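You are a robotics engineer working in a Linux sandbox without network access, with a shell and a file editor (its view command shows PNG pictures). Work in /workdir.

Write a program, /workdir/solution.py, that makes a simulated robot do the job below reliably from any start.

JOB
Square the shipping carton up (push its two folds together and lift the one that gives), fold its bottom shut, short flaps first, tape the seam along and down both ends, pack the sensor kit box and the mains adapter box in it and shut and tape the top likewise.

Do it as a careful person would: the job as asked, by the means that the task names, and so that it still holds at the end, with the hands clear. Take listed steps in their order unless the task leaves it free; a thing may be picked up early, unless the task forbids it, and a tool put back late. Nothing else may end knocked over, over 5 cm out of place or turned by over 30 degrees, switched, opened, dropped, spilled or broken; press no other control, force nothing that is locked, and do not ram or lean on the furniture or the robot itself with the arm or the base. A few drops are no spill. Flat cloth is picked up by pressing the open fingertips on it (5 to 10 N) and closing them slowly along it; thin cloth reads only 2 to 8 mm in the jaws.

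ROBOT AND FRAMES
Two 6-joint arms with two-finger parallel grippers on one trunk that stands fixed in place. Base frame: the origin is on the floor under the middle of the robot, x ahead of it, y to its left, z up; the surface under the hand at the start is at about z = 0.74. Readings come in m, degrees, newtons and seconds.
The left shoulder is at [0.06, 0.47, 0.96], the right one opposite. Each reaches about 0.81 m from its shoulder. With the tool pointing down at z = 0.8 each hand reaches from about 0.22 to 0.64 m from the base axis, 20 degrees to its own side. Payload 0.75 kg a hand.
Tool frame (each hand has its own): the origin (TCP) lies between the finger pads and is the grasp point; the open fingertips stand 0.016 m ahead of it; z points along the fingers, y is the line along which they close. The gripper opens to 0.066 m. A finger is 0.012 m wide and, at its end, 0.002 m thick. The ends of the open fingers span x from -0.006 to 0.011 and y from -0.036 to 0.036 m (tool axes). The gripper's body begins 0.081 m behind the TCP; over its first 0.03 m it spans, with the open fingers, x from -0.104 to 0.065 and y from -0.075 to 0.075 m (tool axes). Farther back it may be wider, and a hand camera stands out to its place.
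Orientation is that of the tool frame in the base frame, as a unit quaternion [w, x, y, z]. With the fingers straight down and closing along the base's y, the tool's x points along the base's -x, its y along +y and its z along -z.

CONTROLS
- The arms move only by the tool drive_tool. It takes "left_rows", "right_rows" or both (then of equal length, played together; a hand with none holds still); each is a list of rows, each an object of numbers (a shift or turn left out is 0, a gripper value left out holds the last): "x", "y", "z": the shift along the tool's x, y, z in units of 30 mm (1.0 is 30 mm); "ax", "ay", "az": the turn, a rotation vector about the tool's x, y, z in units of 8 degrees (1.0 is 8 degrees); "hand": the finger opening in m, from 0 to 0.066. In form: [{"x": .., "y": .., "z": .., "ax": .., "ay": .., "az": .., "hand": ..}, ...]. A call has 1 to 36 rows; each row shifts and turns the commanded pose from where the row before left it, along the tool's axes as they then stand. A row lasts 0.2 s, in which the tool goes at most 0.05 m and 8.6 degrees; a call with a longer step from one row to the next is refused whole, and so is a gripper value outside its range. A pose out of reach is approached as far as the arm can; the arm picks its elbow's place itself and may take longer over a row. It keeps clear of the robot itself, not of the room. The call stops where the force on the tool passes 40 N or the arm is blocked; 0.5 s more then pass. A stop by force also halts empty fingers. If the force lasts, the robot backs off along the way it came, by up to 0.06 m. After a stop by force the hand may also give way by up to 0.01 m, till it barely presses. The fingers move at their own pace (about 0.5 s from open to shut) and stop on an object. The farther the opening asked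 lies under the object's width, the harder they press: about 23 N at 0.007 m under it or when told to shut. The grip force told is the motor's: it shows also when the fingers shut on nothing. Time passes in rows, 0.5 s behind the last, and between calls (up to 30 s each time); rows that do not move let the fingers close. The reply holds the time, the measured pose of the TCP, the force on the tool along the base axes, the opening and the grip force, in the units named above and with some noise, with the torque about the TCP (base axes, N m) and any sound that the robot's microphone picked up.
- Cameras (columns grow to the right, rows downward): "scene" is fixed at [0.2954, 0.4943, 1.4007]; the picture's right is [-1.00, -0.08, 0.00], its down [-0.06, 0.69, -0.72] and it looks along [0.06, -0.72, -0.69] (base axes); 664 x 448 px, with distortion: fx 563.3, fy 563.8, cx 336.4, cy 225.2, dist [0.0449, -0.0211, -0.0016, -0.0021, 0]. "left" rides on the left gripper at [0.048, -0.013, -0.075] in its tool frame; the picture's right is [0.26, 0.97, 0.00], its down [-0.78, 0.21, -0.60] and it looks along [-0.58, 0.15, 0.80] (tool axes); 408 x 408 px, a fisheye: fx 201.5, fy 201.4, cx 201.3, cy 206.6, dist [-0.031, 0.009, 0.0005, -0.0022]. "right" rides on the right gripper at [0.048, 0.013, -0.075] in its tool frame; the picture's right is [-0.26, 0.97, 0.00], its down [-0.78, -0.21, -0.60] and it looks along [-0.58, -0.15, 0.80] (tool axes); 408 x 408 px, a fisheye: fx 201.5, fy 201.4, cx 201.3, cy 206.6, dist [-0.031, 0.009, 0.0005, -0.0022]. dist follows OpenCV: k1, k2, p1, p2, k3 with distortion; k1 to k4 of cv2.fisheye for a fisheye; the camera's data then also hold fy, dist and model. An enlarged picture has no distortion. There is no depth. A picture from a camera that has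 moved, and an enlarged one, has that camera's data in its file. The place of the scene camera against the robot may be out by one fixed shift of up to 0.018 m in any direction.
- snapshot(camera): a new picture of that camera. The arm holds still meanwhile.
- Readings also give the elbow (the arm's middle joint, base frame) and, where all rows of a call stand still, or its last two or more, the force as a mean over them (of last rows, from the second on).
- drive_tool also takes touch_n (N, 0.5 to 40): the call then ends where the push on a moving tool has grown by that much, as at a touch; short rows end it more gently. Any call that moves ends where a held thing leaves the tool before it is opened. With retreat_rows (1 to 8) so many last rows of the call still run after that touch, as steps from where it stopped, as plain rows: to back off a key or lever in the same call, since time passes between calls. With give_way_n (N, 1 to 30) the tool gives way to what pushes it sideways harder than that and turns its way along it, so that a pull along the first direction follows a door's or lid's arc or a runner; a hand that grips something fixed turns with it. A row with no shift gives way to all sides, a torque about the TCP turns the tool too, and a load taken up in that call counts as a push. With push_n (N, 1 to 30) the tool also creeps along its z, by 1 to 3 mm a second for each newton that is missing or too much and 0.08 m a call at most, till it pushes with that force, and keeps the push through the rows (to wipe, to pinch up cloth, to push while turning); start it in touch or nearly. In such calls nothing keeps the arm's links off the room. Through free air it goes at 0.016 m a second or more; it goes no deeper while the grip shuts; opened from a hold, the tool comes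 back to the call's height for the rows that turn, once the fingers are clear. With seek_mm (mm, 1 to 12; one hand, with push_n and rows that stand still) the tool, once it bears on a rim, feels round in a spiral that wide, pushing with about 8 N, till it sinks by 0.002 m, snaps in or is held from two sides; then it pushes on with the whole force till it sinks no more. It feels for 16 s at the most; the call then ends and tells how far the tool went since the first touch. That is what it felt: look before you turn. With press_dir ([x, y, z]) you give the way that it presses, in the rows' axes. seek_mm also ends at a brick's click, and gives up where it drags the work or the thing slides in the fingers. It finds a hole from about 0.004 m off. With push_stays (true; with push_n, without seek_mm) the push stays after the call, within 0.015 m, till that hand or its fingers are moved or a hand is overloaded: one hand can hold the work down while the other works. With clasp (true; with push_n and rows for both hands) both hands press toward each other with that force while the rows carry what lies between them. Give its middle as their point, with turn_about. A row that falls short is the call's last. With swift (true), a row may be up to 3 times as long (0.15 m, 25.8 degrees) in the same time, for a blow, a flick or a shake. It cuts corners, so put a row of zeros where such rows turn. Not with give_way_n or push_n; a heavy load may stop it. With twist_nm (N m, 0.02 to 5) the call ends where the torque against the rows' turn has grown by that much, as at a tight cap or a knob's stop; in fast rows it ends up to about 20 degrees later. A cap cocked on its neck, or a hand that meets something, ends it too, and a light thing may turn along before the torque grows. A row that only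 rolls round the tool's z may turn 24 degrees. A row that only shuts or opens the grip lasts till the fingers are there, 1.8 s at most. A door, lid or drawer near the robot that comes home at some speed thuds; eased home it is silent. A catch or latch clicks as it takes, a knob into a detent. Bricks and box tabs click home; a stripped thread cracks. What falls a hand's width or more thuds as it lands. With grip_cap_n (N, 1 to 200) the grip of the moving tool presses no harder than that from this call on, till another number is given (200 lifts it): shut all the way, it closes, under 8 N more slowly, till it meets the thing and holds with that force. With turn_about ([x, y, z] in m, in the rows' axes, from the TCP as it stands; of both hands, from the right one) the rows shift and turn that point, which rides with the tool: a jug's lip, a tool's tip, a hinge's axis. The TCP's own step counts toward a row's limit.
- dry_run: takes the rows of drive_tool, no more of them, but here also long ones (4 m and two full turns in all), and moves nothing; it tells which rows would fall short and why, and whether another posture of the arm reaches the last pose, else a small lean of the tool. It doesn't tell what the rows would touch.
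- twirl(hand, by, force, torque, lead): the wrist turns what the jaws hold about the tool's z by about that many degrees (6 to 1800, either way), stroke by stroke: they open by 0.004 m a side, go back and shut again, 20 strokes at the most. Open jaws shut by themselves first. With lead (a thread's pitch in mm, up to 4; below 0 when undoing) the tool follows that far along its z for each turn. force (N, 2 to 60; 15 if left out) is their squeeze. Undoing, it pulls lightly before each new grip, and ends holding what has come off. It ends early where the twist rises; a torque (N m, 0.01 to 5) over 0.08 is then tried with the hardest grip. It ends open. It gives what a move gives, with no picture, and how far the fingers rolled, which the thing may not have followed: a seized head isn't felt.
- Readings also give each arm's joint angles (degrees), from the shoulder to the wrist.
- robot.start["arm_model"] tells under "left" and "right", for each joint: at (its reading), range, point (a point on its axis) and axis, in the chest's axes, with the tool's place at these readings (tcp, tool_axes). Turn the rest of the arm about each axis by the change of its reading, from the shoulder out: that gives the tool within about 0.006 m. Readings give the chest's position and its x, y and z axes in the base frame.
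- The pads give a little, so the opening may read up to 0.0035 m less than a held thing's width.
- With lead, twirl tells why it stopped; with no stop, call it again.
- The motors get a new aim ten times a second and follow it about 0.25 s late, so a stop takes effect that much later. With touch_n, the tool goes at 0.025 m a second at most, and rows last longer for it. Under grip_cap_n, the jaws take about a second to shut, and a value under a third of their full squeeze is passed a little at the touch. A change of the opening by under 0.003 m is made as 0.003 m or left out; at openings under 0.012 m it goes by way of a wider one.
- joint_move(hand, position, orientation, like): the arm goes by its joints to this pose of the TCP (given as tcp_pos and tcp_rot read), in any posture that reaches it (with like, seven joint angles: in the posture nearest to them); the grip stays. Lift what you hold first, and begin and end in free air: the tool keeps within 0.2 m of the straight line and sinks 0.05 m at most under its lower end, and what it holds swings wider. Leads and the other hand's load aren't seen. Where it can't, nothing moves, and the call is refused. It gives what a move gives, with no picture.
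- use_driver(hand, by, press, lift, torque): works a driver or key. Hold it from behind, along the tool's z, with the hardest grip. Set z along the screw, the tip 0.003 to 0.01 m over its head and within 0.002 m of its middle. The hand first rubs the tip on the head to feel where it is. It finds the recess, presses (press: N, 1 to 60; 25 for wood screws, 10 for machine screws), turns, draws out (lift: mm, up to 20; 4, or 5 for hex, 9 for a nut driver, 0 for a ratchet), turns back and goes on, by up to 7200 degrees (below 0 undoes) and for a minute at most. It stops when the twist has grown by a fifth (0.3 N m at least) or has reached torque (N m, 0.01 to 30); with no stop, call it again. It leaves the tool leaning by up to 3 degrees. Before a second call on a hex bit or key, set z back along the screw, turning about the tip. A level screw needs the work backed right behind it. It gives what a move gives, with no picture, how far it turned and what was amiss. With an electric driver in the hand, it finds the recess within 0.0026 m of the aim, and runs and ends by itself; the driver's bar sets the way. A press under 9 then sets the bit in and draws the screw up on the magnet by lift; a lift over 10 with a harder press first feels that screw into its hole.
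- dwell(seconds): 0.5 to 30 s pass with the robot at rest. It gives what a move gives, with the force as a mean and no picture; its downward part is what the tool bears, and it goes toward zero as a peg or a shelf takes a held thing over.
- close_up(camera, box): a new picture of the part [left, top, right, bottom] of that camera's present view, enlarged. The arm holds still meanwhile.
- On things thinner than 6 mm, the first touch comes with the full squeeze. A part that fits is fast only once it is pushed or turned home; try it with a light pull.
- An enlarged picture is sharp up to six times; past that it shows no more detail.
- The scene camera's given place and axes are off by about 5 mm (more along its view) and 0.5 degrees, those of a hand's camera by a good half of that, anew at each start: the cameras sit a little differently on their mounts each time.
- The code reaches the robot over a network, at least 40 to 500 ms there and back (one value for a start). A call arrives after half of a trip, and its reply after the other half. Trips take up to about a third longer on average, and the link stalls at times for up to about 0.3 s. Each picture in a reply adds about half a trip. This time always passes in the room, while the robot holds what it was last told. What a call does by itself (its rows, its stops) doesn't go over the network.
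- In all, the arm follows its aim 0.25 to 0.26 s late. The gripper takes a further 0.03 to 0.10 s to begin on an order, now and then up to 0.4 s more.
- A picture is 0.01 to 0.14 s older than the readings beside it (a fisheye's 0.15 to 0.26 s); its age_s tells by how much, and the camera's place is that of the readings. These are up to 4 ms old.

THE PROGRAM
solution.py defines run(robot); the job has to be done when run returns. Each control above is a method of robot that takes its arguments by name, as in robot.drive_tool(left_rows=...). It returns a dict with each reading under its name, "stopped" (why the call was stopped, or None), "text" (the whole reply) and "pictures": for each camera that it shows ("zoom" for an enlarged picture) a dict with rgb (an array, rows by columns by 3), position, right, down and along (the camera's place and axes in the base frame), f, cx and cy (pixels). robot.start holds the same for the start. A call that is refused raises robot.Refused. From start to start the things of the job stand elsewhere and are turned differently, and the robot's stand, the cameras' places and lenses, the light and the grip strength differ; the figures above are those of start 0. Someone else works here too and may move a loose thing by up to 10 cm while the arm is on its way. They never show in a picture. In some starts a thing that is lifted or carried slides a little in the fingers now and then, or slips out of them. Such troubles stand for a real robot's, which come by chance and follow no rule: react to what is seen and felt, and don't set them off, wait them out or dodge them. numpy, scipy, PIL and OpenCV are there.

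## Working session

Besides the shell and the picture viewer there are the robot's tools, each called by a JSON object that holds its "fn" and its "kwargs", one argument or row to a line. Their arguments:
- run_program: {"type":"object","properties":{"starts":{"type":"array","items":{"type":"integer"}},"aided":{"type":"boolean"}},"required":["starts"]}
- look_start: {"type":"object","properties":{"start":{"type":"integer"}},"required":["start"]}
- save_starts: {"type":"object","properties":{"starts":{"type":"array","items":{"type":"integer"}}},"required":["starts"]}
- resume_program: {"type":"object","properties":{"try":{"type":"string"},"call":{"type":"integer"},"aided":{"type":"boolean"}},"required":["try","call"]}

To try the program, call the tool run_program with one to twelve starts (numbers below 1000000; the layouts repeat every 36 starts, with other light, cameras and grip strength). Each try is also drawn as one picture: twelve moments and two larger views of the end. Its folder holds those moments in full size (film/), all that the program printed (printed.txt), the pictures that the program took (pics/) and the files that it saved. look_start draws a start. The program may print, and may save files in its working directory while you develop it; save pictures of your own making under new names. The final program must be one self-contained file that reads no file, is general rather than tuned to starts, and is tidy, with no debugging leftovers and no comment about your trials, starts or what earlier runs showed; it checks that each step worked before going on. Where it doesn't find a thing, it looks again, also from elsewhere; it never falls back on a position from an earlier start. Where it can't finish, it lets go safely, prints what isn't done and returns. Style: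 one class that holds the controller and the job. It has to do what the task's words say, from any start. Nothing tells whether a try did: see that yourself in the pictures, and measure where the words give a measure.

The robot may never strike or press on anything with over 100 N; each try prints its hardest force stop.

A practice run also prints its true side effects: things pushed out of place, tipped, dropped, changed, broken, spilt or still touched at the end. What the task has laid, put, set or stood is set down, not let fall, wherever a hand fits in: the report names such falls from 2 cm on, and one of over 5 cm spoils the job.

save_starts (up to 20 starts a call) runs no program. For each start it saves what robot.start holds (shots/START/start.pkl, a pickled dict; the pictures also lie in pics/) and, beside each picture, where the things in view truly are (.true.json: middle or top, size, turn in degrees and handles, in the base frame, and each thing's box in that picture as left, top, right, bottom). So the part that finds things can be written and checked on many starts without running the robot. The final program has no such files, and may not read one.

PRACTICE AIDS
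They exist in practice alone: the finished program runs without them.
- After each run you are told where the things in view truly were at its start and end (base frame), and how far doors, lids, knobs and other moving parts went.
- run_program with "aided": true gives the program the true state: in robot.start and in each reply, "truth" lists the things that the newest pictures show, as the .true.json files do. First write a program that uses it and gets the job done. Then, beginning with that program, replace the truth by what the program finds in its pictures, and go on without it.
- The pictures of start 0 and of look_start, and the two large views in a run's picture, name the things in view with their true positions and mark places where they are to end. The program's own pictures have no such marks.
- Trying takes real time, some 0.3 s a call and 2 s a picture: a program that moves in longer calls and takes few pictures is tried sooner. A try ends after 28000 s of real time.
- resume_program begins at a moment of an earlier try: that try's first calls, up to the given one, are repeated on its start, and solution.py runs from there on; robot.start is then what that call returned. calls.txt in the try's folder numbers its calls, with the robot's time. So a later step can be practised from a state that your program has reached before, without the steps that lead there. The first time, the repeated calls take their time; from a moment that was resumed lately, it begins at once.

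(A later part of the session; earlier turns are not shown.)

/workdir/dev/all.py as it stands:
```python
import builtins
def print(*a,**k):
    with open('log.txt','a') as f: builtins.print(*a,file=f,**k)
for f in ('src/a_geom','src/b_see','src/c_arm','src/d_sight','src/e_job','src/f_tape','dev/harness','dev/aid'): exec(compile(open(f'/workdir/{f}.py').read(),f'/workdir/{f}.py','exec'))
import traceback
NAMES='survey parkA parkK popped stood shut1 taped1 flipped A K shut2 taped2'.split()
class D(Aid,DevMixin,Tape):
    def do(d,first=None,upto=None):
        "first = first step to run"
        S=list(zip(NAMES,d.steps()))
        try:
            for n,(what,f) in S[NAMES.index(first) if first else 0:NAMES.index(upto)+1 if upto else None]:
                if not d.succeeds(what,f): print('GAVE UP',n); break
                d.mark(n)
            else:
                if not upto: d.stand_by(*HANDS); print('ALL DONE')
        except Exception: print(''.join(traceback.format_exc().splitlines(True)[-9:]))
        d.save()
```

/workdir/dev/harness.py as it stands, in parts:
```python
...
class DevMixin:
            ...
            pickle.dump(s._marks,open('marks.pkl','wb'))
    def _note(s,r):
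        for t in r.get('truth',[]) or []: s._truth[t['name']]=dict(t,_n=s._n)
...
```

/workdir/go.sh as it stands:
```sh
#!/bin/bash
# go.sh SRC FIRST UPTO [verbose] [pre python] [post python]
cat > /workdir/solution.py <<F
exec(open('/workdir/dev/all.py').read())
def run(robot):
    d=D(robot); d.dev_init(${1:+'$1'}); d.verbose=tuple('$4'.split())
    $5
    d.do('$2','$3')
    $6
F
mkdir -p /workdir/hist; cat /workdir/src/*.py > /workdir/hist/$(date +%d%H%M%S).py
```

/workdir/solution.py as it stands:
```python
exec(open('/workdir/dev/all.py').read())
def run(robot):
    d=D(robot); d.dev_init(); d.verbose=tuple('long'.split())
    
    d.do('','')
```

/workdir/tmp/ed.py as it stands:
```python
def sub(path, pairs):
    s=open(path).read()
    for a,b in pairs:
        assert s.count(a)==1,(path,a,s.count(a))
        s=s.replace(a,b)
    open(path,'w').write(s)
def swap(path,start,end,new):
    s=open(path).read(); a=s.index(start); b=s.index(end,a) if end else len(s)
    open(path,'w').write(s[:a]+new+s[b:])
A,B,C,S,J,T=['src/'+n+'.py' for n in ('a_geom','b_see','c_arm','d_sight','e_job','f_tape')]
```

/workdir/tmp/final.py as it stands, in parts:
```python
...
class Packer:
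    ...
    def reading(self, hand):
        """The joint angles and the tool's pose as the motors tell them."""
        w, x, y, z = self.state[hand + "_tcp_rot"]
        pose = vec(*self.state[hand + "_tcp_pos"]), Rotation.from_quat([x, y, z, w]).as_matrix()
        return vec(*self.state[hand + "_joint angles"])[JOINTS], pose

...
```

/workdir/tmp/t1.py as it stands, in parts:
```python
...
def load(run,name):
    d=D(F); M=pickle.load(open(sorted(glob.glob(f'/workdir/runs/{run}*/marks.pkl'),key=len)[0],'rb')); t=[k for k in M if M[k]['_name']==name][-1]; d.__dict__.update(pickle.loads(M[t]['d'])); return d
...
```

View /workdir/tmp/m.png

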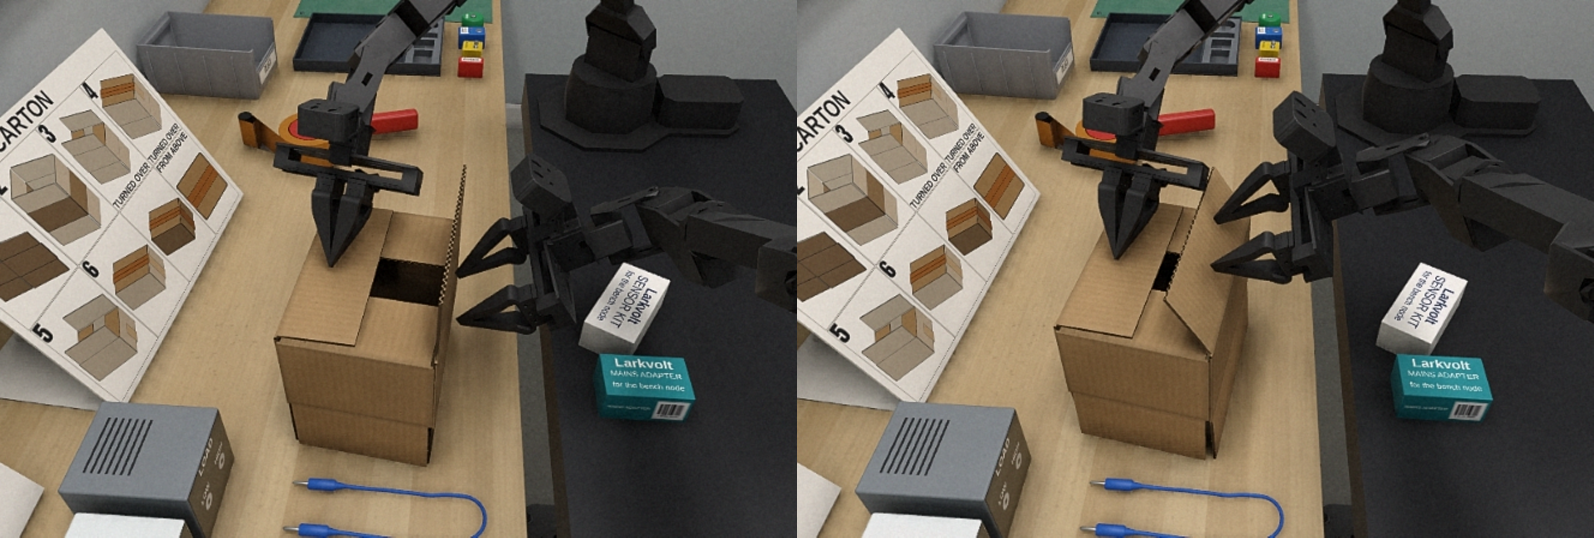

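```bash
cd /workdir && for s in 0 1 3 7 30; do echo "## $s"; sed -n '/MARK short/,/MARK shut1/p' runs/094_start$s/printed.txt | cut -c1-170 | head -12; done; L(){ echo "#### $1"; cat runs/103_start$1/log.txt 2>/dev/null || cat runs/103_start$1/printed.txt; }; for s in 3 5 7 14; do L $s | cut -c1-190 | sed -n '/MARK short/,/MARK shut1/p' | head -14; done
```

```text
## 0
== MARK short call 145 t=258.9 real=302
[163] inv true 481 -28 94 2 96 96 1 31 | guess -100 33 1 | fit -2 3 -2 1 6 16 3 -36 [44.    0.54]
Could not fold its bottom shut: a long flap doesn't stay in.
   at call 163 287.8 ['shut_bottom', 'require']
[167] inv true 481 -28 94 2 96 96 1 31 | guess -2 3 -2 | fit 0 1 -1 1 -1 21 1 -26 [0.61 0.61]
[181] inv true 394 -1 91 2 92 93 1 31 | guess -5 1 -1 | fit -2 3 -0 0 -2 21 4 -22 [0.65 0.35]
[199] inv true 448 -8 90 2 92 93 2 31 | guess -56 10 1 | fit -3 3 -1 -0 -3 21 4 -20 [12.    0.56]
Could not fold its bottom shut: a long flap doesn't stay in.
   at call 199 346.4 ['shut_bottom', 'require']
[203] inv true 448 -8 90 2 92 93 2 31 | guess -3 3 -1 | fit -1 1 -0 1 -1 14 3 -2 [0.68 0.68]
[218] inv true 396 -3 91 2 92 93 2 31 | guess -7 3 -1 | fit -1 3 -0 -0 -3 7 2 -3 [0.68 0.35]
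[237] inv true 426 -5 89 3 92 92 3 36 | guess -31 6 2 | fit 4 3 -1 -2 -0 -2 2 -12 [12.    0.59]
## 1
== MARK short call 138 t=245.8 real=279
[156] inv true 374 -11 78 2 91 92 47 46 | guess 7 -2 10 | fit 6 -8 -0 -1 6 11 -4 -2 [0.67 0.51]
== MARK shut1 call 156 t=275.5 real=309
## 3
== MARK short call 141 t=245.7 real=274
[159] inv true 384 8 85 3 94 95 24 48 | guess -6 -3 6 | fit 4 -7 1 -2 17 19 23 -1 [0.62 0.48]
== MARK shut1 call 159 t=274.2 real=301
## 7
== MARK short call 153 t=271.3 real=306
[170] inv true 466 -24 82 2 96 96 -1 29 | guess -85 25 10 | fit -2 4 -1 -1 9 12 5 -26 [44.    0.56]
Could not fold its bottom shut: a long flap doesn't stay in.
   at call 170 299.0 ['shut_bottom', 'require']
[174] inv true 466 -24 82 2 96 96 -1 29 | guess -2 4 -1 | fit 4 5 -1 0 -1 16 5 -18 [0.63 0.63]
[189] inv true 388 -4 91 3 92 92 -1 29 | guess 2 4 -1 | fit 1 5 0 -0 -3 18 1 -3 [0.69 0.33]
[206] inv true 491 -16 90 3 92 92 -1 34 | guess -101 17 1 | fit -30 10 1 1 -1 17 6 -6 [12.    0.53]
Could not fold its bottom shut: a long flap doesn't stay in.
   at call 206 361.6 ['shut_bottom', 'require']
[210] inv true 491 -16 90 3 92 92 -1 34 | guess -30 10 1 | fit -10 7 -0 -0 -2 13 13 -6 [0.56 0.56]
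[226] inv true 404 -5 91 2 92 92 -1 34 | guess -15 5 -1 | fit -0 6 0 0 -3 18 4 -2 [0.68 0.34]
[243] inv true 473 -12 87 3 92 92 -1 31 | guess -68 13 4 | fit 2 5 -1 -1 -3 17 4 -3 [12.    0.57]
## 30
== MARK short call 141 t=272.4 real=329
[159] inv true 391 1 79 3 95 95 47 48 | guess -4 -1 10 | fit 0 -3 -0 -0 12 8 -5 -1 [0.69 0.54]
== MARK shut1 call 159 t=301.9 real=358
== MARK short call 163 t=291.8 real=404
[178] long down wall 87 l96 r95 f-1 b42 c=[ 0.366 -0.011  0.866] yaw=82 tilt=90       l dp=[-13.  -9.   2.] F=[-6.  4.  0.] w=0.0661 r dp=[ 31. -13.  22.] F=[12.  2. 18.] w=0.0
[187] long down wall 87 l92 r92 f90 b44 c=[ 0.355 -0.009  0.865] yaw=83 tilt=90       l dp=[ 2. -2.  4.] F=[ 0. -0. 14.] w=0.0661 r dp=[ 23. -11.  17.] F=[ 4. -4. 19.] w=0.0
Could not fold its bottom shut: can't find the carton.
   at call 196 361.1 ['shut_bottom', 'let_up', 'see_carton']
Could not fold its bottom shut: can't find the carton.
   at call 204 406.7 ['recover', 'see_carton']
Could not fold its bottom shut: can't find the carton.
   at call 212 448.0 ['recover', 'see_carton']
Could not fold its bottom shut: can't find the carton.
   at call 220 492.3 ['recover', 'see_carton']
Could not fold its bottom shut: can't find the carton.
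   at call 228 534.5 ['recover', 'see_carton']
GAVE UP shut1
== MARK short call 150 t=272.9 real=361
[165] long down wall 87 l94 r95 f-1 b90 c=[ 0.368 -0.013  0.866] yaw=87 tilt=90       l dp=[-13.  -9.  -2.] F=[-4.  2.  1.] w=0.0655 r dp=[20. -5.  7.] F=[ 8. -1. 31.] w=0.0
  !![172] stopped in row 2 (left hand): the force on the tool passed its limit at 42 N (the readings are from after the stop); the commanded pose is now the measured one
Could not fold its bottom shut: stopped in row 2 (left hand): the force on the tool passed its limit at 42 N.
   at call 172 307.8 ['shut_bottom', 'fold_long_flap', 'go', 'play']
[183] inv true 372 -22 84 2 94 94 15 53 | guess 13 20 6 | fit 8 4 0 0 13 8 1 35 [0.61 0.58]
[199] inv true 385 -6 91 2 94 94 15 53 | guess 5 6 -1 | fit 9 6 0 2 13 5 4 36 [0.65 0.65]
[214] long down wall 87 l94 r94 f15 b82 c=[ 0.392 -0.005  0.866] yaw=90 tilt=90       l dp=[ 2. -2. -3.] F=[-2.  3.  1.] w=0.0659 r dp=[ 24. -13.  12.] F=[3. 2. 6.] w=0.0
[224] long down wall 92 l94 r94 f34 b88 c=[ 0.414 -0.013  0.866] yaw=84 tilt=90       l dp=[ -9. -11.  30.] F=[-9.  6. 29.] w=0.0648 r dp=[ 35. -24.   8.] F=[ 6. -1.  6.] w=0.0
[229] inv true 422 -11 89 3 94 94 16 53 | guess -27 11 2 | fit 7 11 0 0 12 5 1 35 [12.    0.57]
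Could not fold its bottom shut: the carton slid away under a flap.
   at call 229 400.0 ['shut_bottom', 'let_up']
[233] inv true 422 -11 89 3 94 94 16 53 | guess 7 11 0 | fit 7 5 0 0 5 -2 1 -30 [0.58 0.57 0.58]
[249] inv true 387 -7 92 2 94 94 16 53 | guess 3 7 -2 | fit 7 6 1 1 -5 -7 3 -30 [0.6  0.59]
== MARK short call 155 t=284.3 real=422
[169] long down wall 87 l99 r99 f-1 b74 c=[ 0.372 -0.024  0.866] yaw=82 tilt=90       l dp=[-13.  -6.  -0.] F=[-4. -3. -1.] w=0.0659 r dp=[ 18. -10.  17.] F=[ 8.  3. 12.] w=0.0
[179] long down wall 87 l98 r99 f90 b90 c=[ 0.374 -0.024  0.866] yaw=81 tilt=90       l dp=[ 1. -3.  5.] F=[-0.  2. 15.] w=0.0659 r dp=[ 8. -8.  7.] F=[ 1. -2. 13.] w=0.0
[184] inv true 373 -23 82 3 92 95 47 53 | guess 14 26 15 | fit 1 9 -1 0 12 7 -2 0 [6.   0.63]
== MARK shut1 call 184 t=328.9 real=484
== MARK short call 151 t=270.0 real=396
[166] long down wall 88 l94 r94 f-1 b90 c=[0.362 0.    0.866] yaw=90 tilt=90       l dp=[-13.  -9.  -1.] F=[-4. -0. -0.] w=0.0658 r dp=[ 9. -2.  2.] F=[ 7. -1. 24.] w=0.0
  !![174] stopped in row 2 (left hand): the force on the tool passed its limit at 40 N (the readings are from after the stop); the commanded pose is now the measured one
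Could not fold its bottom shut: stopped in row 2 (left hand): the force on the tool passed its limit at 40 N.
   at call 174 305.4 ['shut_bottom', 'fold_long_flap', 'go', 'play']
[182] inv true 388 -13 88 2 94 94 11 53 | guess -6 19 5 | fit 5 4 -0 -2 16 15 -0 38 [0.59 0.58]
[197] long down wall 87 l94 r94 f11 b90 c=[ 0.388 -0.012  0.866] yaw=88 tilt=90       l dp=[ 1. -1.  0.] F=[-2.  4.  1.] w=0.0658 r dp=[ 21. -12.   3.] F=[2. 2. 8.] w=0.0
[206] long down wall 92 l94 r94 f90 b90 c=[ 0.398 -0.022  0.866] yaw=83 tilt=90       l dp=[ 3. -0.  5.] F=[-0.  1. 14.] w=0.0658 r dp=[ 29. -21.   3.] F=[ 1. -3. 10.] w=0.0
[211] inv true 397 -24 84 2 94 94 46 53 | guess -4 15 4 | fit 2 14 1 2 14 17 -2 1 [0.63 0.57]
== MARK shut1 call 211 t=363.9 real=533
```

```bash
cd /workdir && L(){ echo "#### $1"; cat runs/103_start$1/log.txt 2>/dev/null || cat runs/103_start$1/printed.txt; }; L 5 | sed -n '/MARK shut1/,$p' | grep -v station | cut -c1-190 | head -70
```

```text
== MARK shut1 call 379 t=642.4 real=985
[395] inv true 386 -156 123 1 94 94 46 53 | guess 5 2 4 | fit 4 3 1 1 -2 -1 -1 -2 [0.63 0.33]
== MARK carried call 395 t=670.5 real=1046
   recheck tape gun [  0.439   -0.4605 -13.2637] 0.8
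   tape g err [13.  1.] 0.7
   confirm [1. 2. 0.] 0.59
== MARK mid call 451 t=746.9 real=1233
  !![464] right hand out of reach, approached as far as the arm can: row 2 (row 2: the arm is stretched; short by 0.005 m and 2.0 degrees)
  !![468] right hand out of reach, approached as far as the arm can: row 1 (row 1: the arm is stretched; short by 0.006 m and 1.0 degrees)
== MARK laid call 471 t=766.8 real=1290
  !![483] heard: snap
  !![497] right hand out of reach, approached as far as the arm can: row 4 (row 4: the arm can't take that pose from this posture; short by 0.018 m and 7.0 degrees)
[499] inv true 351 -153 139 2 94 94 53 53 | guess 39 -1 -15 | fit 7 1 -0 -2 -2 -1 37 37 [4.   0.62]
   tape [ 0.04  0.02  0.05  0.03  0.02 -0.02  0.03  0.03  0.02  0.01  0.03  0.03  0.39  0.01]
Could not tape its bottom: the tape doesn't lie right.
   at call 499 831.2 ['tape', 'require']
[503] inv true 351 -153 139 2 94 94 53 53 | guess 7 1 -0 | fit 7 3 1 -2 -2 -1 37 37 [0.62 0.62]
[518] inv true 375 -161 128 3 94 94 53 53 | guess 15 6 -1 | fit 4 3 1 -3 -2 -1 37 37 [0.59 0.6 ]
[533] inv true 380 -160 127 3 94 94 53 53 | guess 10 5 -0 | fit 6 3 1 -3 -2 -1 37 37 [0.58 0.58]
== MARK carried call 533 t=886.6 real=1546
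   recheck tape gun [  0.4479  -0.4642 -13.2075] 0.84
   tape g err [12.  1.] 0.8
   confirm [-3. -0.  0.] 0.51
== MARK mid call 582 t=961.0 real=1721
== MARK laid call 602 t=981.5 real=1789
  !![605] heard: snap
[624] inv true 384 -160 128 2 94 94 90 90 | guess 3 4 -0 | fit 10 -0 0 -2 -2 -1 -0 -0 [0.75 0.75]
   tape [0.47 0.5  0.51 0.51 0.52 0.55 0.54 0.58 0.55 0.57 0.5  0.44 0.56 0.55]
== MARK taped1 call 624 t=1035.2 real=1904
[639] inv true 382 -7 91 90 94 93 90 90 | guess 8 7 -1 | fit -4 6 -0 -90 -2 -1 -0 -0 [150.     0.49]
[654] inv true 398 -6 91 90 94 93 90 90 | guess -8 6 -1 | fit 6 1 1 -90 -2 -1 -0 -0 [0.7 0.7]
[669] inv true 389 -6 91 90 94 93 90 90 | guess 1 6 -1 | fit 7 2 1 -90 -2 -1 -0 -0 [0.62 0.61]
[684] upr true 371 -4 87 -2 0 -0 1 -1 | guess 19 4 3 | fit -1 5 1 0 0 -1 3 -4 [0.63 0.62]
== MARK flipped call 684 t=1162.5 real=2164
[698] upr true 369 3 89 -2 0 -1 -29 -25 | guess 1 -2 -2 | fit 6 5 0 1 0 1 1 -2 [0.68 0.62]
   recheck mains adapter box [  0.0993   0.0796 119.5023] 0.91
   mains  err [3. 1.] 0.5
   confirm [3. 2. 0.] 0.69
   recheck mains adapter box [  0.377   -0.0513 181.6496] 0.58
[721] upr true 369 3 89 -2 0 -1 -29 -25 | guess 6 5 0 | fit 5 5 0 -0 0 1 1 -1 [0.69 0.69]
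== MARK A call 721 t=1217.4 real=2265
   recheck sensor kit box [  0.0908  -0.0212 -59.6253] 0.92
   sensor err [5. 1.] 0.4
   confirm [ 1. -2. -0.] 0.71
   recheck sensor kit box [  0.3774  -0.0012 179.8381] 0.65
[751] upr true 370 -4 89 -3 0 -1 -29 -25 | guess 4 12 1 | fit 5 5 1 1 0 1 1 -1 [0.7 0.7]
== MARK K call 751 t=1258.3 real=2339
  !![762] stopped in row 13 (left hand): the force on the tool passed its limit at 57 N (the readings are from after the stop); the commanded pose is now the measured one
Could not fold its top shut: stopped in row 13 (left hand): the force on the tool passed its limit at 57 N.
   at call 762 1276.5 ['shut_top', 'fold_short_flaps', 'fold', 'go', 'play']
[774] upr true 378 25 90 -3 44 5 -29 -24 | guess -2 -24 0 | fit 5 6 1 1 -45 0 1 -0 [8.   0.67]
[788] upr true 386 -4 88 -2 44 5 -29 -24 | guess 4 4 2 | fit 4 5 -0 1 -49 1 1 -0 [0.66 0.48]
  !![801] stopped in row 13 (left hand): the force on the tool passed its limit at 43 N (the readings are from after the stop); the commanded pose is now the measured one
Could not fold its top shut: stopped in row 13 (left hand): the force on the tool passed its limit at 43 N.
   at call 801 1340.7 ['shut_top', 'fold_short_flaps', 'fold', 'go', 'play']
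[813] upr true 396 26 89 -2 45 5 -29 -24 | guess -6 -24 -0 | fit 6 6 0 1 -57 0 1 -1 [8.   0.66]
[828] upr true 386 -4 88 -2 45 5 -29 -24 | guess 4 4 2 | fit 4 5 1 1 -51 1 1 -0 [0.62 0.59]
  !![839] stopped in row 13 (left hand): the force on the tool passed its limit at 45 N (the readings are from after the stop); the commanded pose is now the measured one
Could not fold its top shut: stopped in row 13 (left hand): the force on the tool passed its limit at 45 N.
   at call 839 1407.3 ['shut_top', 'fold_short_flaps', 'fold', 'go', 'play']
[851] upr true 396 28 87 -2 46 5 -29 -24 | guess -6 -27 2 | fit 6 6 0 1 -58 -0 1 -1 [8.   0.66]
[867] upr true 383 -5 88 -3 46 5 -29 -24 | guess 7 5 2 | fit 7 5 0 1 -70 1 0 -0 [0.65 0.42]
  !![877] stopped in row 13 (left hand): the force on the tool passed its limit at 54 N (the readings are from after the stop); the commanded pose is now the measured one
Could not fold its top shut: stopped in row 13 (left hand): the force on the tool passed its limit at 54 N.
   at call 877 1475.6 ['shut_top', 'fold_short_flaps', 'fold', 'go', 'play']
[889] upr true 394 24 89 -2 46 5 -29 -24 | guess -4 -24 -1 | fit 6 5 0 1 -73 0 1 -0 [8.   0.65]
[904] upr true 388 -3 87 -2 46 5 -29 -24 | guess 3 3 3 | fit 7 6 1 0 -70 2 -0 1 [0.62 0.6 ]
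  !![917] stopped in row 13 (left hand): the force on the tool passed its limit at 55 N (the readings are from after the stop); the commanded pose is now the measured one
Could not fold its top shut: stopped in row 13 (left hand): the force on the tool passed its limit at 55 N.
   at call 917 1541.7 ['shut_top', 'fold_short_flaps', 'fold', 'go', 'play']
```

```bash
cd /workdir && L(){ echo "#### $1"; cat runs/103_start$1/log.txt 2>/dev/null || cat runs/103_start$1/printed.txt; }; for s in 7 14; do L $s | sed -n '/MARK shut1/,$p' | cut -c1-190 | head -32; done
```

```text
== MARK shut1 call 184 t=328.9 real=484
   station [  0.39   -0.155 127.   ] 8
[198] inv true 388 -150 128 2 92 95 47 53 | guess 2 -5 -1 | fit 1 7 2 0 9 12 5 0 [0.58 0.26]
[212] inv true 380 -158 127 2 92 95 47 53 | guess 10 4 0 | fit 4 7 2 1 16 11 5 -0 [0.56 0.57]
== MARK carried call 212 t=378.1 real=559
   recheck tape gun [ 0.456  -0.5099  2.3865] 0.77
   tape g err [ 7. -1.] 0.4
   confirm [ 3.  3. -1.] 0.71
== MARK mid call 259 t=449.0 real=688
== MARK laid call 279 t=469.7 real=745
[300] inv true 451 -195 164 2 92 95 40 53 | guess -67 44 -35 | fit 13 5 2 -1 26 7 0 0 [124.     0.57]
Could not tape its bottom: the tape doesn't lie right.
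   at call 300 524.0 ['tape', 'require']
Could not tape its bottom: no hand can reach.
   at call 302 535.9 ['recover', 'see_carton', 'carton_views', 'watch', 'approach']
Could not tape its bottom: no hand can reach.
   at call 304 536.9 ['recover', 'see_carton', 'carton_views', 'watch', 'approach']
Could not tape its bottom: no hand can reach.
   at call 306 537.9 ['recover', 'see_carton', 'carton_views', 'watch', 'approach']
Could not tape its bottom: no hand can reach.
   at call 308 538.9 ['recover', 'see_carton', 'carton_views', 'watch', 'approach']
GAVE UP taped1
== MARK shut1 call 211 t=363.9 real=533
   station [  0.39   -0.155 127.   ] 8
[227] inv true 388 -154 125 2 94 94 46 53 | guess 3 -1 2 | fit 6 5 1 -0 3 17 -2 -1 [0.63 0.29]
== MARK carried call 227 t=391.7 real=576
   recheck tape gun [ 0.3582 -0.5536 -2.4076] 0.79
   tape g err [ 6. -2.] -0.4
   confirm [3. 0. 0.] 0.68
== MARK mid call 283 t=467.6 real=705
== MARK laid call 311 t=493.0 real=771
[333] inv true 355 -148 140 3 94 93 53 53 | guess 39 -1 -15 | fit 6 3 1 -0 1 14 -7 -2 [4.   0.58]
Could not tape its bottom: the tape doesn't lie right.
   at call 333 549.6 ['tape', 'require']
[337] inv true 355 -148 140 3 94 93 53 53 | guess 6 3 1 | fit 5 3 0 -1 4 12 -9 -1 [0.68 0.68]
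   station [  0.39   -0.155 127.   ] 8
[353] inv true 380 -161 128 3 94 93 53 53 | guess 10 6 -1 | fit 9 6 0 -1 8 7 -2 -1 [0.61 0.29]
== MARK carried call 353 t=579.5 real=967
   recheck tape gun [ 0.3678 -0.5435 -4.695 ] 0.79
   tape g err [ 5. -2.] -0.7
   confirm [-2. -3. -0.] 0.67
== MARK mid call 410 t=658.5 real=1181
== MARK laid call 430 t=678.8 real=1253
[453] inv true 348 -153 143 3 93 93 49 53 | guess 41 -2 -15 | fit 6 1 -0 -3 8 7 41 37 [36.    0.57]
   tape [0.03 0.02 0.05 0.03 0.01 0.02 0.05 0.03 0.03 0.02 0.03 0.03 0.01 0.01]
Could not tape its bottom: the tape doesn't lie right.
   at call 453 739.7 ['tape', 'require']
[457] inv true 348 -153 143 3 93 93 49 53 | guess 6 1 -0 | fit 4 3 0 -3 8 7 41 37 [0.65 0.65]
   station [  0.39   -0.155 127.   ] 8
[473] inv true 380 -161 128 2 93 93 49 53 | guess 10 6 -1 | fit 6 4 1 -2 8 7 41 37 [0.59 0.24]
== MARK carried call 473 t=771.8 real=1467
   recheck tape gun [ 0.3785 -0.5332 -4.1526] 0.8
   tape g err [ 6. -2.] -0.2
   confirm [-4. -1.  0.] 0.56
```

```bash
cd /workdir && cat > tmp/e.py <<'E'
from ed import *
swap('dev/harness.py','        if src:\n','    def _note(','''        if src:
            now=s.robot.start; best=(9e9,)
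            for f in glob.glob(f'/workdir/runs/{src}*/marks.pkl'):
                try: M=pickle.load(open(f,'rb'))
                except Exception: continue
                for t,m in M.items():
                    if abs(t-now['time_s'])<15:
                        d=pickle.loads(m['d']); e=sum(np.abs(d['target'][h]-d['offset'][h]-s.reading(h)[0]).sum() for h in HANDS)+2*abs(t-now['time_s'])
                        if e<best[0]: best=e,f,t,M
            e,f,t,M=best
            print('restored',f.split('/')[3],M[t]['_name'],t,now['time_s'],round(e,1)); s.__dict__.update(pickle.loads(M[t]['d'])); s._marks={k:v for k,v in M.items() if k<=t}
            pickle.dump(s._marks,open('marks.pkl','wb'))
''')
E
PYTHONPATH=tmp python tmp/e.py; ./go.sh 103 taped1 taped1 "roll steer held" "d.succeeds=lambda w,f:(f(),1); d.taping_place=lambda:d.place"
```

```text
(no output)
```

{"fn": "resume_program", "kwargs": {
  "try": "103_start14",
  "call": 227,
  "aided": true
}}

```text
start 14: the program ran to its end; ended at 550 s after 127 calls; force stops 1, the hardest at 40 N; side effects: pk node is still touched; pk adapter is still touched; picture: runs/104_start14/film.png
truly, at the start (base frame, m): sensor kit box middle [0.562, 0.087, 0.76], turned -118.0 degrees; shipping carton inside top [0.368, -0.139, 0.818], turned -82.0 degrees; mains adapter box middle [0.357, 0.054, 0.76], turned -177.0 degrees; shipping carton left bottom flap middle [0.323, -0.115, 0.748], turned to 0.0 degrees (shut 90.0, open 0.0); shipping carton front bottom flap middle [0.324, -0.145, 0.742], turned to 0.0 degrees (shut 90.0, open 0.0); shipping carton left wall middle [0.407, -0.103, 0.748], turned to 2.0 degrees (shut 90.0, open 0.0); shipping carton back bottom flap middle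 [0.345, -0.293, 0.751], turned to 0.0 degrees (shut 90.0, open 0.0); shipping carton back wall middle [0.433, -0.281, 0.751], turned to 178.0 degrees (shut 90.0, open 0.0); shipping carton right bottom flap middle [0.353, -0.323, 0.744], turned to -0.0 degrees (shut 90.0, open 0.0); shipping carton right wall middle [0.437, -0.311, 0.744], turned to 2.0 degrees (shut 90.0, open 0.0); shipping carton left top flap middle [0.492, -0.091, 0.748], turned to 0.0 degrees (shut 90.0, open 0.0); shipping carton front top flap middle [0.5, -0.12, 0.742], turned to 0.0 degrees (shut 90.0, open 0.0); shipping carton back top flap middle [0.521, -0.269, 0.751], turned to 0.0 degrees (shut 90.0, open 0.0); shipping carton right top flap middle [0.521, -0.299, 0.744], turned to -0.0 degrees (shut 90.0, open 0.0); blue patch lead middle [0.363, 0.222, 0.743]; blue patch plug middle [0.472, 0.198, 0.746], turned -90.0 degrees
truly, at the end (base frame, m): shipping carton middle [0.292, -0.196, 0.866], turned -40.0 degrees; sensor kit box middle [0.084, -0.021, 0.853], turned 180.0 degrees; shipping carton inside top [0.342, -0.137, 0.911], turned -40.0 degrees; mains adapter box middle [0.094, 0.078, 0.853], turned 180.0 degrees; shipping carton left bottom flap middle [0.291, -0.096, 0.911], turned to 93.4 degrees (shut 90.0, open 0.0); shipping carton front bottom flap middle [0.312, -0.172, 0.94], turned to 52.7 degrees (shut 90.0, open 0.0); shipping carton back bottom flap middle [0.377, -0.106, 0.94], turned to 53.3 degrees (shut 90.0, open 0.0); shipping carton left wall middle [0.263, -0.07, 0.866], turned to 87.4 degrees (shut 90.0, open 0.0); shipping carton right bottom flap middle [0.398, -0.183, 0.911], turned to 93.3 degrees (shut 90.0, open 0.0); shipping carton back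 wall middle [0.397, -0.083, 0.866], turned to 92.6 degrees (shut 90.0, open 0.0); shipping carton right wall middle [0.426, -0.208, 0.866], turned to 87.4 degrees (shut 90.0, open 0.0); shipping carton left top flap middle [0.263, -0.07, 0.782], turned to 0.0 degrees (shut 90.0, open 0.0); shipping carton front top flap middle [0.293, -0.195, 0.778], turned to 1.5 degrees (shut 90.0, open 0.0); shipping carton right top flap middle [0.426, -0.209, 0.782], turned to -0.0 degrees (shut 90.0, open 0.0); red tape gun middle [0.456, -0.528, 0.769], turned -3.0 degrees; blue patch lead middle [0.363, 0.222, 0.743]
truly, parts that move: shipping carton left bottom flap turns from 90 (shut) to 0 (open) degrees: 0 at the start, 0 to 172 on the way, 93.4 at the end; shipping carton front bottom flap turns from 90 (shut) to 0 (open) degrees: 0 at the start, -1.5 to 90.5 on the way, 52.7 at the end; shipping carton left wall turns from 90 (shut) to 0 (open) degrees: 2 at the start, 2 to 124.9 on the way, 87.4 at the end; shipping carton back bottom flap turns from 90 (shut) to 0 (open) degrees: 0 at the start, -1.5 to 90.5 on the way, 53.3 at the end; shipping carton back wall turns from 90 (shut) to 0 (open) degrees: 178 at the start, 55.1 to 178 on the way, 92.6 at the end; shipping carton right bottom flap turns from 90 (shut) to 0 (open) degrees: -0 at the start, -0 to 172 on the way, 93.3 at the end; shipping carton right wall turns from 90 (shut) to 0 (open) degrees: 2 at the start, 2 to 124.9 on the way, 87.4 at the end; shipping carton left top flap turns from 90 (shut) to 0 (open) degrees: 0 at the start, 0 to 0 on the way, 0 at the end
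```

{"fn": "resume_program", "kwargs": {
  "try": "103_start7",
  "call": 212,
  "aided": true
}}

```text
start 7: the program ran to its end; ended at 533 s after 118 calls; force stops 0; side effects: pk node is still touched; pk adapter is still touched; picture: runs/105_start7/film.png
truly, at the start (base frame, m): sensor kit box middle [0.593, 0.103, 0.76], turned -71.0 degrees; shipping carton inside top [0.399, -0.103, 0.818], turned -101.0 degrees; mains adapter box middle [0.626, -0.127, 0.76], turned -15.0 degrees; shipping carton back wall middle [0.414, -0.259, 0.751], turned to 178.0 degrees (shut 90.0, open 0.0); shipping carton right wall middle [0.408, -0.288, 0.744], turned to 2.0 degrees (shut 90.0, open 0.0); shipping carton back bottom flap middle [0.327, -0.241, 0.751], turned to 0.0 degrees (shut 90.0, open 0.0); shipping carton right bottom flap middle [0.325, -0.272, 0.744], turned to -0.0 degrees (shut 90.0, open 0.0); shipping carton back top flap middle [0.501, -0.276, 0.751], turned to 0.0 degrees (shut 90.0, open 0.0); shipping carton right top flap middle [0.491, -0.305, 0.744], turned to -0.0 degrees (shut 90.0, open 0.0); shipping carton front bottom flap middle [0.356, -0.094, 0.742], turned to 0.0 degrees (shut 90.0, open 0.0); shipping carton left wall middle [0.449, -0.082, 0.748], turned to 2.0 degrees (shut 90.0, open 0.0); blue patch lead middle [0.363, 0.222, 0.743]; shipping carton left bottom flap middle [0.366, -0.065, 0.748], turned to 0.0 degrees (shut 90.0, open 0.0); shipping carton front top flap middle [0.53, -0.129, 0.742], turned to 0.0 degrees (shut 90.0, open 0.0); blue patch plug middle [0.472, 0.198, 0.746], turned -90.0 degrees; shipping carton left top flap middle [0.532, -0.099, 0.748], turned to 0.0 degrees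 (shut 90.0, open 0.0)
truly, at the end (base frame, m): shipping carton middle [0.298, -0.21, 0.866], turned -38.0 degrees; sensor kit box middle [0.083, -0.027, 0.874], turned -93.0 degrees; shipping carton inside top [0.345, -0.15, 0.911], turned -38.0 degrees; mains adapter box middle [0.1, 0.065, 0.853], turned 61.0 degrees; shipping carton left bottom flap middle [0.293, -0.11, 0.912], turned to 92.5 degrees (shut 90.0, open 0.0); shipping carton front bottom flap middle [0.314, -0.19, 0.945], turned to 42.6 degrees (shut 90.0, open 0.0); shipping carton left wall middle [0.264, -0.086, 0.866], turned to 87.4 degrees (shut 90.0, open 0.0); shipping carton back bottom flap middle [0.379, -0.117, 0.94], turned to 53.3 degrees (shut 90.0, open 0.0); shipping carton right bottom flap middle [0.403, -0.193, 0.91], turned to 94.7 degrees (shut 90.0, open 0.0); shipping carton right wall middle [0.432, -0.217, 0.866], turned to 87.4 degrees (shut 90.0, open 0.0); shipping carton back wall middle [0.397, -0.093, 0.866], turned to 92.6 degrees (shut 90.0, open 0.0); shipping carton left top flap middle [0.264, -0.086, 0.782], turned to 0.0 degrees (shut 90.0, open 0.0); shipping carton right top flap middle [0.432, -0.218, 0.782], turned to 0.1 degrees (shut 90.0, open 0.0); shipping carton front top flap middle [0.298, -0.209, 0.778], turned to 1.2 degrees (shut 90.0, open 0.0); shipping carton back top flap middle [0.398, -0.093, 0.778], turned to -0.3 degrees (shut 90.0, open 0.0); red tape gun middle [0.548, -0.48, 0.769], turned 11.0 degrees
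truly, parts that move: shipping carton back wall turns from 90 (shut) to 0 (open) degrees: 178 at the start, 50.4 to 178 on the way, 92.6 at the end; shipping carton right wall turns from 90 (shut) to 0 (open) degrees: 2 at the start, 2 to 129.6 on the way, 87.4 at the end; shipping carton back bottom flap turns from 90 (shut) to 0 (open) degrees: 0 at the start, -1.5 to 90.5 on the way, 53.3 at the end; shipping carton right bottom flap turns from 90 (shut) to 0 (open) degrees: -0 at the start, -0 to 172 on the way, 94.7 at the end; shipping carton back top flap turns from 90 (shut) to 0 (open) degrees: 0 at the start, -0.6 to 4.7 on the way, -0.3 at the end; shipping carton right top flap turns from 90 (shut) to 0 (open) degrees: -0 at the start, -0 to 0.1 on the way, 0.1 at the end; shipping carton front bottom flap turns from 90 (shut) to 0 (open) degrees: 0 at the start, -1.5 to 90.5 on the way, 42.6 at the end; shipping carton left wall turns from 90 (shut) to 0 (open) degrees: 2 at the start, 2 to 129.6 on the way, 87.4 at the end
```

```bash
cd /workdir; ls runs | tail -3; for r in $(ls -d runs/10[4-9]*); do echo $r; cat $r/log.txt | cut -c1-170; done
```

```text
103_start7
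104_start14
105_start7
runs/104_start14
restored 103_start14 carried 391.7 391.8 26.8
== MARK carried call 227 t=391.8 real=0
   recheck tape gun [ 0.3584 -0.5534 -2.4063] 0.79
   tape g err [ 6. -1.] -0.4
   confirm [3. 1. 0.] 0.69
[258] held wall 87 l94 r94 f90 b90 c=[ 0.388 -0.154  0.866] yaw=125 tilt=90       l dp=[ 2.  3. 10.] F=[ 2. -3. 16.] w=0.0601 r dp=[  1. -37.  15.] F=[-4.  1. -4.] w=0.02
[261] -0.16 0.003 -20 0 | true -196 -36 31 axle t,z 6 -12 | read -188 -1 18 axle 5 -4 | piv -1 8 1 F -5 -6 -4 car -0 8 1 -1 
[267] -0.135 0.003 -20 0 | true -164 -46 27 axle t,z 7 -10 | read -157 -10 14 axle 4 -3 | piv 1 8 1 F -3 -6 -4 car -0 8 1 -1 
         steer -10 6 1 0 -1 0 -1 -1 0.49
[270] -0.1213 0.003 -20 0 | true -127 -40 31 axle t,z 4 -10 | read -121 -6 18 axle 3 -3 | piv -0 8 1 F -4 -5 -4 car -0 8 1 -1 
         steer -6 10 1 0 -2 1 -1 -1 0.48
[273] -0.1213 0.025 -20 0 | true -127 -35 56 axle t,z 5 -10 | read -118 -1 43 axle 3 -3 | piv -1 8 1 F 0 -1 -8 car -0 8 1 -1 
         steer -2 11 0 -0 0 1 0 -0 0.49
[276] -0.1213 0.05 -20 0 | true -128 -31 82 axle t,z 5 -10 | read -120 2 69 axle 4 -3 | piv -1 8 1 F -1 -1 -7 car -0 8 1 -1 
         steer 3 9 -1 0 0 1 -0 -0 0.46
[279] -0.1213 0.069 -20 0 | true -145 -30 98 axle t,z 4 -11 | read -135 2 86 axle 4 -3 | piv -2 7 2 F 0 0 -7 car -0 8 1 -1 
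         steer 0 9 0 -0 0 -0 1 0 0.48
[282] -0.105 0.07 -15 0 | true -128 -34 101 axle t,z 5 -11 | read -120 -0 87 axle 4 -4 | piv -0 8 1 F -3 -6 -2 car -0 8 1 -1 
         steer -8 14 1 -0 -2 0 2 -0 0.47
[285] -0.095 0.0648 -10 0 | true -118 -22 85 axle t,z 1 -10 | read -111 9 71 axle 3 -2 | piv -2 7 2 F -2 -6 -2 car -0 8 1 -1 
         steer -3 16 1 -0 -0 -1 4 1 0.46
[288] -0.06 0.0648 0 0 | true -76 -22 87 axle t,z -2 -10 | read -73 8 71 axle 4 -2 | piv -4 8 2 F -2 -5 -3 car -0 8 1 -1 
         steer 8 11 1 0 -2 0 2 0 0.44
[291] -0.02 0.0648 15 0 | true -24 -39 100 axle t,z 1 -12 | read -25 -6 78 axle 5 -4 | piv -2 8 1 F -3 4 -8 car -0 8 1 -1 
         steer -17 20 4 -0 -2 -1 3 -0 0.47
== MARK mid call 295 t=469.8 real=210
[297] 0.01 0.0648 19 0 | true 4 -29 100 axle t,z -2 -13 | read 11 -0 78 axle 5 -5 | piv -1 8 1 F -3 5 -6 car 11 4 1 -4 
         steer -16 20 3 -1 -0 -1 5 0 0.46
[300] 0.04 0.0648 23 0 | true 36 -29 101 axle t,z -3 -13 | read 40 -3 79 axle 5 -6 | piv -1 8 1 F -4 5 -5 car 11 4 1 -4 
         steer 2 19 1 -0 -2 -0 -2 -1 0.45
[303] 0.07 0.0648 28 0 | true 61 -31 102 axle t,z -4 -13 | read 63 -8 80 axle 6 -6 | piv -2 8 1 F -7 6 -4 car 11 4 1 -4 
         steer -11 20 0 0 -0 1 1 0 0.47
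[306] 0.097 0.0648 38 0 | true 62 -31 106 axle t,z -1 -12 | read 68 -13 82 axle 8 -7 | piv 0 6 3 F -12 5 -6 car 11 4 1 -4 
         steer -3 20 2 -0 -2 -0 -3 2 0.47
[309] 0.111 0.065 46 0 | true 107 -11 101 axle t,z -1 -8 | read 104 -10 84 axle 4 -8 | piv -1 1 0 F -8 6 -5 car 11 4 1 -4 
         steer -10 20 2 -0 -1 0 -7 0 0.45
[312] 0.1218 0.056 53 0 | true 103 -13 105 axle t,z -1 -8 | read 99 -15 89 axle 5 -9 | piv -1 1 1 F -11 7 -1 car 11 4 1 -4 
         steer 9 15 2 -0 -0 1 -7 1 0.5
[315] 0.1213 0.049 58 0 | true 96 -13 106 axle t,z 0 -7 | read 91 -18 91 axle 5 -8 | piv -1 -0 2 F -7 7 1 car 11 4 1 -4 
         steer -1 15 3 -0 -2 -0 -6 2 0.5
[318] 0.1213 0.038 62 0 | true 92 -15 106 axle t,z 2 -8 | read 86 -21 90 axle 6 -9 | piv -1 -1 2 F -5 7 5 car 11 4 1 -4 
         steer 14 7 2 -0 -1 0 -11 2 0.46
[321] 0.1213 0.028 62 0 | true 100 -9 69 axle t,z 6 -3 | read 90 -29 59 axle 6 -7 | piv -1 -6 0 F -6 6 -3 car 11 7 1 -4 
         steer -29 20 4 -0 -4 1 -2 3 0.45
[324] 0.1213 0.019 62 0 | true 96 -3 66 axle t,z 6 -4 | read 85 -21 56 axle 5 -8 | piv -1 -6 0 F 9 -6 1 car 11 7 1 -4 
         steer -3 20 2 -0 -1 0 -5 3 0.45
== MARK laid call 325 t=492.0 real=282
[327] 0.1213 0.012 62 0 | true 95 -4 66 axle t,z 5 -5 | read 86 -22 55 axle 5 -8 | piv -1 -6 1 F 1 1 5 car 11 5 1 -4 
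[329] 0.1213 0.013 52 0 | true 101 -1 67 axle t,z 3 -4 | read 97 -21 51 axle 4 -8 | piv -1 -6 2 F 9 -3 2 car 11 5 1 -4 
[331] 0.1213 0.014 44 0 | true 107 3 66 axle t,z 3 -3 | read 103 -20 51 axle 4 -8 | piv -1 -6 1 F 12 -4 2 car 11 5 1 -5 
[333] 0.1213 0.014 37 0 | true 110 -1 66 axle t,z 2 -3 | read 107 -21 49 axle 3 -8 | piv -1 -6 1 F 10 -5 1 car 9 5 1 -4 
[335] 0.155 0.019 38 0 | true 155 3 60 axle t,z 2 -3 | read 150 -20 44 axle 4 -8 | piv -1 -6 0 F -8 4 -5 car 9 5 1 -4 
[337] 0.15 0.09 25 0 | true 143 12 131 axle t,z 1 -1 | read 144 -11 113 axle 4 -7 | piv -1 -6 0 F 2 -1 -7 car 9 5 1 -4 
[340] -0.08 0.11 0 0 | true -115 18 143 axle t,z -2 2 | read -102 10 128 axle 5 -5 | piv -3 -7 1 F 1 4 -8 car 9 5 1 -4 
[354] inv true 344 -139 140 3 93 93 53 53 | guess 49 -10 -14 | fit 5 1 1 -1 9 22 -2 -1 [14.    0.55]
  File "solution.py", line 4, in <lambda>
    d.succeeds=lambda w,f:(f(),1); d.taping_place=lambda:d.place
                           ~^^
  File "/workdir/src/f_tape.py", line 258, in tape
    require(min(self.flaps["near"], self.flaps["far"]) > 68 and self.shows_tape(views), "the tape doesn't lie right")
    ~~~~~~~^^^^^^^^^^^^^^^^^^^^^^^^^^^^^^^^^^^^^^^^^^^^^^^^^^^^^^^^^^^^^^^^^^^^^^^^^^^^^^^^^^^^^^^^^^^^^^^^^^^^^^^^^^
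  File "/workdir/src/a_geom.py", line 46, in require
    raise Trouble(trouble)
<run_path>.Trouble: the tape doesn't lie right

runs/105_start7
restored 103_start7 carried 378.1 378.2 6.1
== MARK carried call 212 t=378.2 real=0
   recheck tape gun [ 0.4561 -0.5095  2.2076] 0.75
   tape g err [ 7. -1.] 0.2
   confirm [ 3.  4. -1.] 0.7
[235] held wall 87 l92 r95 f90 b90 c=[ 0.38  -0.158  0.866] yaw=127 tilt=90       l dp=[ 2. -1.  9.] F=[-3.  4. 15.] w=0.0601 r dp=[ -4.  -1. -19.] F=[-2.  1. -3.] w=0.02
[238] -0.16 0.003 -20 0 | true -153 -51 -7 axle t,z 3 -11 | read -157 11 -15 axle -0 2 | piv 0 15 -2 F 2 2 -3 car -3 8 1 -2 
[243] -0.135 0.003 -20 0 | true -135 -61 14 axle t,z 3 -14 | read -138 -1 5 axle 1 -0 | piv -1 15 -1 F -5 -6 -4 car -3 8 1 -2 
         steer -1 1 -0 -1 -0 -0 6 0 0.4
[246] -0.1213 0.003 -20 0 | true -126 -62 11 axle t,z 5 -13 | read -122 -1 7 axle 1 -0 | piv 1 14 1 F -9 -4 -4 car -3 8 1 -2 
         steer -1 1 -1 -0 1 -0 5 1 0.35
[249] -0.1213 0.025 -20 0 | true -126 -59 32 axle t,z 5 -13 | read -117 2 30 axle 1 0 | piv 1 14 2 F -5 -1 -9 car -3 8 1 -2 
         steer 2 0 3 -1 -3 0 6 -2 0.38
[252] -0.1213 0.05 -20 0 | true -125 -60 59 axle t,z 5 -13 | read -117 2 57 axle 1 -0 | piv 1 15 2 F -5 -2 -6 car -3 8 1 -2 
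         steer 2 -1 5 -1 -5 1 6 2 0.43
[255] -0.1213 0.069 -20 0 | true -114 -65 81 axle t,z 6 -13 | read -111 -2 76 axle 0 -0 | piv 2 15 0 F -1 -1 -8 car -3 8 1 -2 
         steer -2 0 -3 -1 2 0 -1 2 0.39
[258] -0.105 0.07 -15 0 | true -100 -59 77 axle t,z 3 -13 | read -96 0 75 axle -0 0 | piv 1 14 1 F -4 -6 -3 car -3 8 1 -2 
         steer 0 -0 -1 -1 1 0 2 2 0.4
[261] -0.095 0.0648 -10 0 | true -87 -55 73 axle t,z -1 -14 | read -89 3 68 axle -1 -0 | piv -1 14 -0 F -4 -5 2 car -3 8 1 -2 
         steer 3 -2 0 -1 1 1 2 0 0.43
[264] -0.06 0.0648 0 0 | true -51 -51 72 axle t,z -5 -14 | read -53 2 69 axle 0 -0 | piv -3 14 0 F -2 -4 4 car -3 8 1 -2 
         steer 2 -3 1 -1 0 0 5 1 0.43
[267] -0.02 0.0648 15 0 | true -13 -58 73 axle t,z -2 -15 | read -13 -1 69 axle 2 -0 | piv 2 14 0 F -3 3 3 car -3 8 1 -2 
         steer -1 -3 -1 -1 3 0 9 -1 0.36
== MARK mid call 271 t=450.2 real=207
[273] 0.01 0.0648 19 0 | true 18 -58 73 axle t,z -3 -15 | read 18 -2 68 axle 2 -1 | piv 1 14 0 F -2 3 5 car -3 8 1 -2 
         steer -2 -1 -2 -1 1 1 -1 -0 0.38
[276] 0.04 0.0648 23 0 | true 36 -55 72 axle t,z -4 -14 | read 36 -0 68 axle 3 -1 | piv -0 14 0 F -7 4 3 car -3 8 1 -2 
         steer -0 -1 -1 -0 3 0 -4 -0 0.41
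[279] 0.07 0.0648 28 0 | true 43 -53 72 axle t,z -3 -14 | read 59 2 63 axle 3 0 | piv 4 14 6 F -8 6 2 car -3 8 1 -2 
         steer 2 -2 2 0 -2 -1 4 1 0.38
[282] 0.097 0.0648 38 0 | true 41 -53 74 axle t,z -3 -12 | read 59 1 62 axle 6 1 | piv 3 14 6 F -15 7 -1 car -3 8 1 -2 
         steer 1 -3 1 -1 0 2 0 -1 0.43
[285] 0.111 0.065 46 0 | true 97 -18 68 axle t,z -6 -0 | read 110 4 60 axle 2 1 | piv -4 5 6 F -7 7 -2 car -3 8 1 -2 
         steer 4 -5 2 0 1 -1 0 0 0.42
[288] 0.1218 0.056 53 0 | true 100 -15 67 axle t,z -3 2 | read 110 -2 58 axle 2 1 | piv -3 2 5 F -9 7 -1 car -3 8 1 -2 
         steer -2 -4 0 0 3 0 8 1 0.36
[291] 0.1213 0.049 58 0 | true 88 -13 67 axle t,z -2 3 | read 97 1 57 axle 3 2 | piv -3 2 5 F -5 6 0 car -3 8 1 -2 
         steer 1 -5 2 0 3 -2 -2 -1 0.43
[294] 0.1213 0.038 62 0 | true 82 -8 67 axle t,z 1 4 | read 92 -4 51 axle 4 1 | piv -3 -1 7 F -5 5 3 car -3 8 1 -2 
         steer -4 -2 -3 -1 -3 0 4 1 0.38
[297] 0.1213 0.028 62 0 | true 80 -8 66 axle t,z 2 3 | read 91 -4 46 axle 3 1 | piv -2 -1 9 F 2 -0 6 car -3 8 1 -2 
         steer -4 -0 -4 0 3 -0 7 0 0.41
[300] 0.1213 0.019 62 0 | true 74 -3 67 axle t,z 2 6 | read 89 -3 41 axle 3 1 | piv -5 -2 10 F 2 -1 7 car -3 8 1 -2 
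         steer -3 2 -1 -0 3 -1 1 0 0.38
== MARK laid call 301 t=471.8 real=300
[303] 0.1213 0.012 62 0 | true 70 0 68 axle t,z 2 9 | read 88 -2 34 axle 3 1 | piv -7 -3 13 F 1 -2 8 car -3 9 1 -2 
[305] 0.1213 0.013 52 0 | true 64 7 68 axle t,z -1 12 | read 90 -1 33 axle 2 1 | piv -10 -5 14 F 6 -4 6 car -3 10 1 -2 
[307] 0.1213 0.014 44 0 | true 56 7 69 axle t,z -2 12 | read 89 -2 37 axle 1 0 | piv -10 -6 14 F 5 -4 8 car -3 10 1 -2 
[309] 0.1213 0.014 37 0 | true 54 6 69 axle t,z -4 11 | read 92 -4 40 axle 1 -0 | piv -10 -6 14 F 5 -3 10 car -3 10 1 -2 
[311] 0.155 0.019 38 0 | true 98 12 70 axle t,z -5 13 | read 141 -4 38 axle 0 -1 | piv -12 -7 16 F -7 2 7 car -3 10 1 -2 
[313] 0.15 0.09 25 0 | true 165 6 77 axle t,z -1 1 | read 155 9 84 axle 1 1 | piv 1 -0 -4 F 2 -1 -8 car -3 9 1 -2 
[316] -0.08 0.11 0 0 | true -67 -12 108 axle t,z -3 -2 | read -76 6 112 axle 0 -0 | piv -1 2 -3 F 2 5 -9 car -3 9 1 -2 
[330] inv true 348 -152 142 2 92 95 43 53 | guess 36 0 -13 | fit 2 4 -0 -2 16 11 47 37 [14.    0.54]
   tape [0.02 0.01 0.04 0.04 0.02 0.04 0.05 0.04 0.05 0.07 0.02 0.03 0.   0.  ]
  File "solution.py", line 4, in <lambda>
    d.succeeds=lambda w,f:(f(),1); d.taping_place=lambda:d.place
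                           ~^^
  File "/workdir/src/f_tape.py", line 258, in tape
    require(min(self.flaps["near"], self.flaps["far"]) > 68 and self.shows_tape(views), "the tape doesn't lie right")
    ~~~~~~~^^^^^^^^^^^^^^^^^^^^^^^^^^^^^^^^^^^^^^^^^^^^^^^^^^^^^^^^^^^^^^^^^^^^^^^^^^^^^^^^^^^^^^^^^^^^^^^^^^^^^^^^^^
  File "/workdir/src/a_geom.py", line 46, in require
    raise Trouble(trouble)
<run_path>.Trouble: the tape doesn't lie right
```

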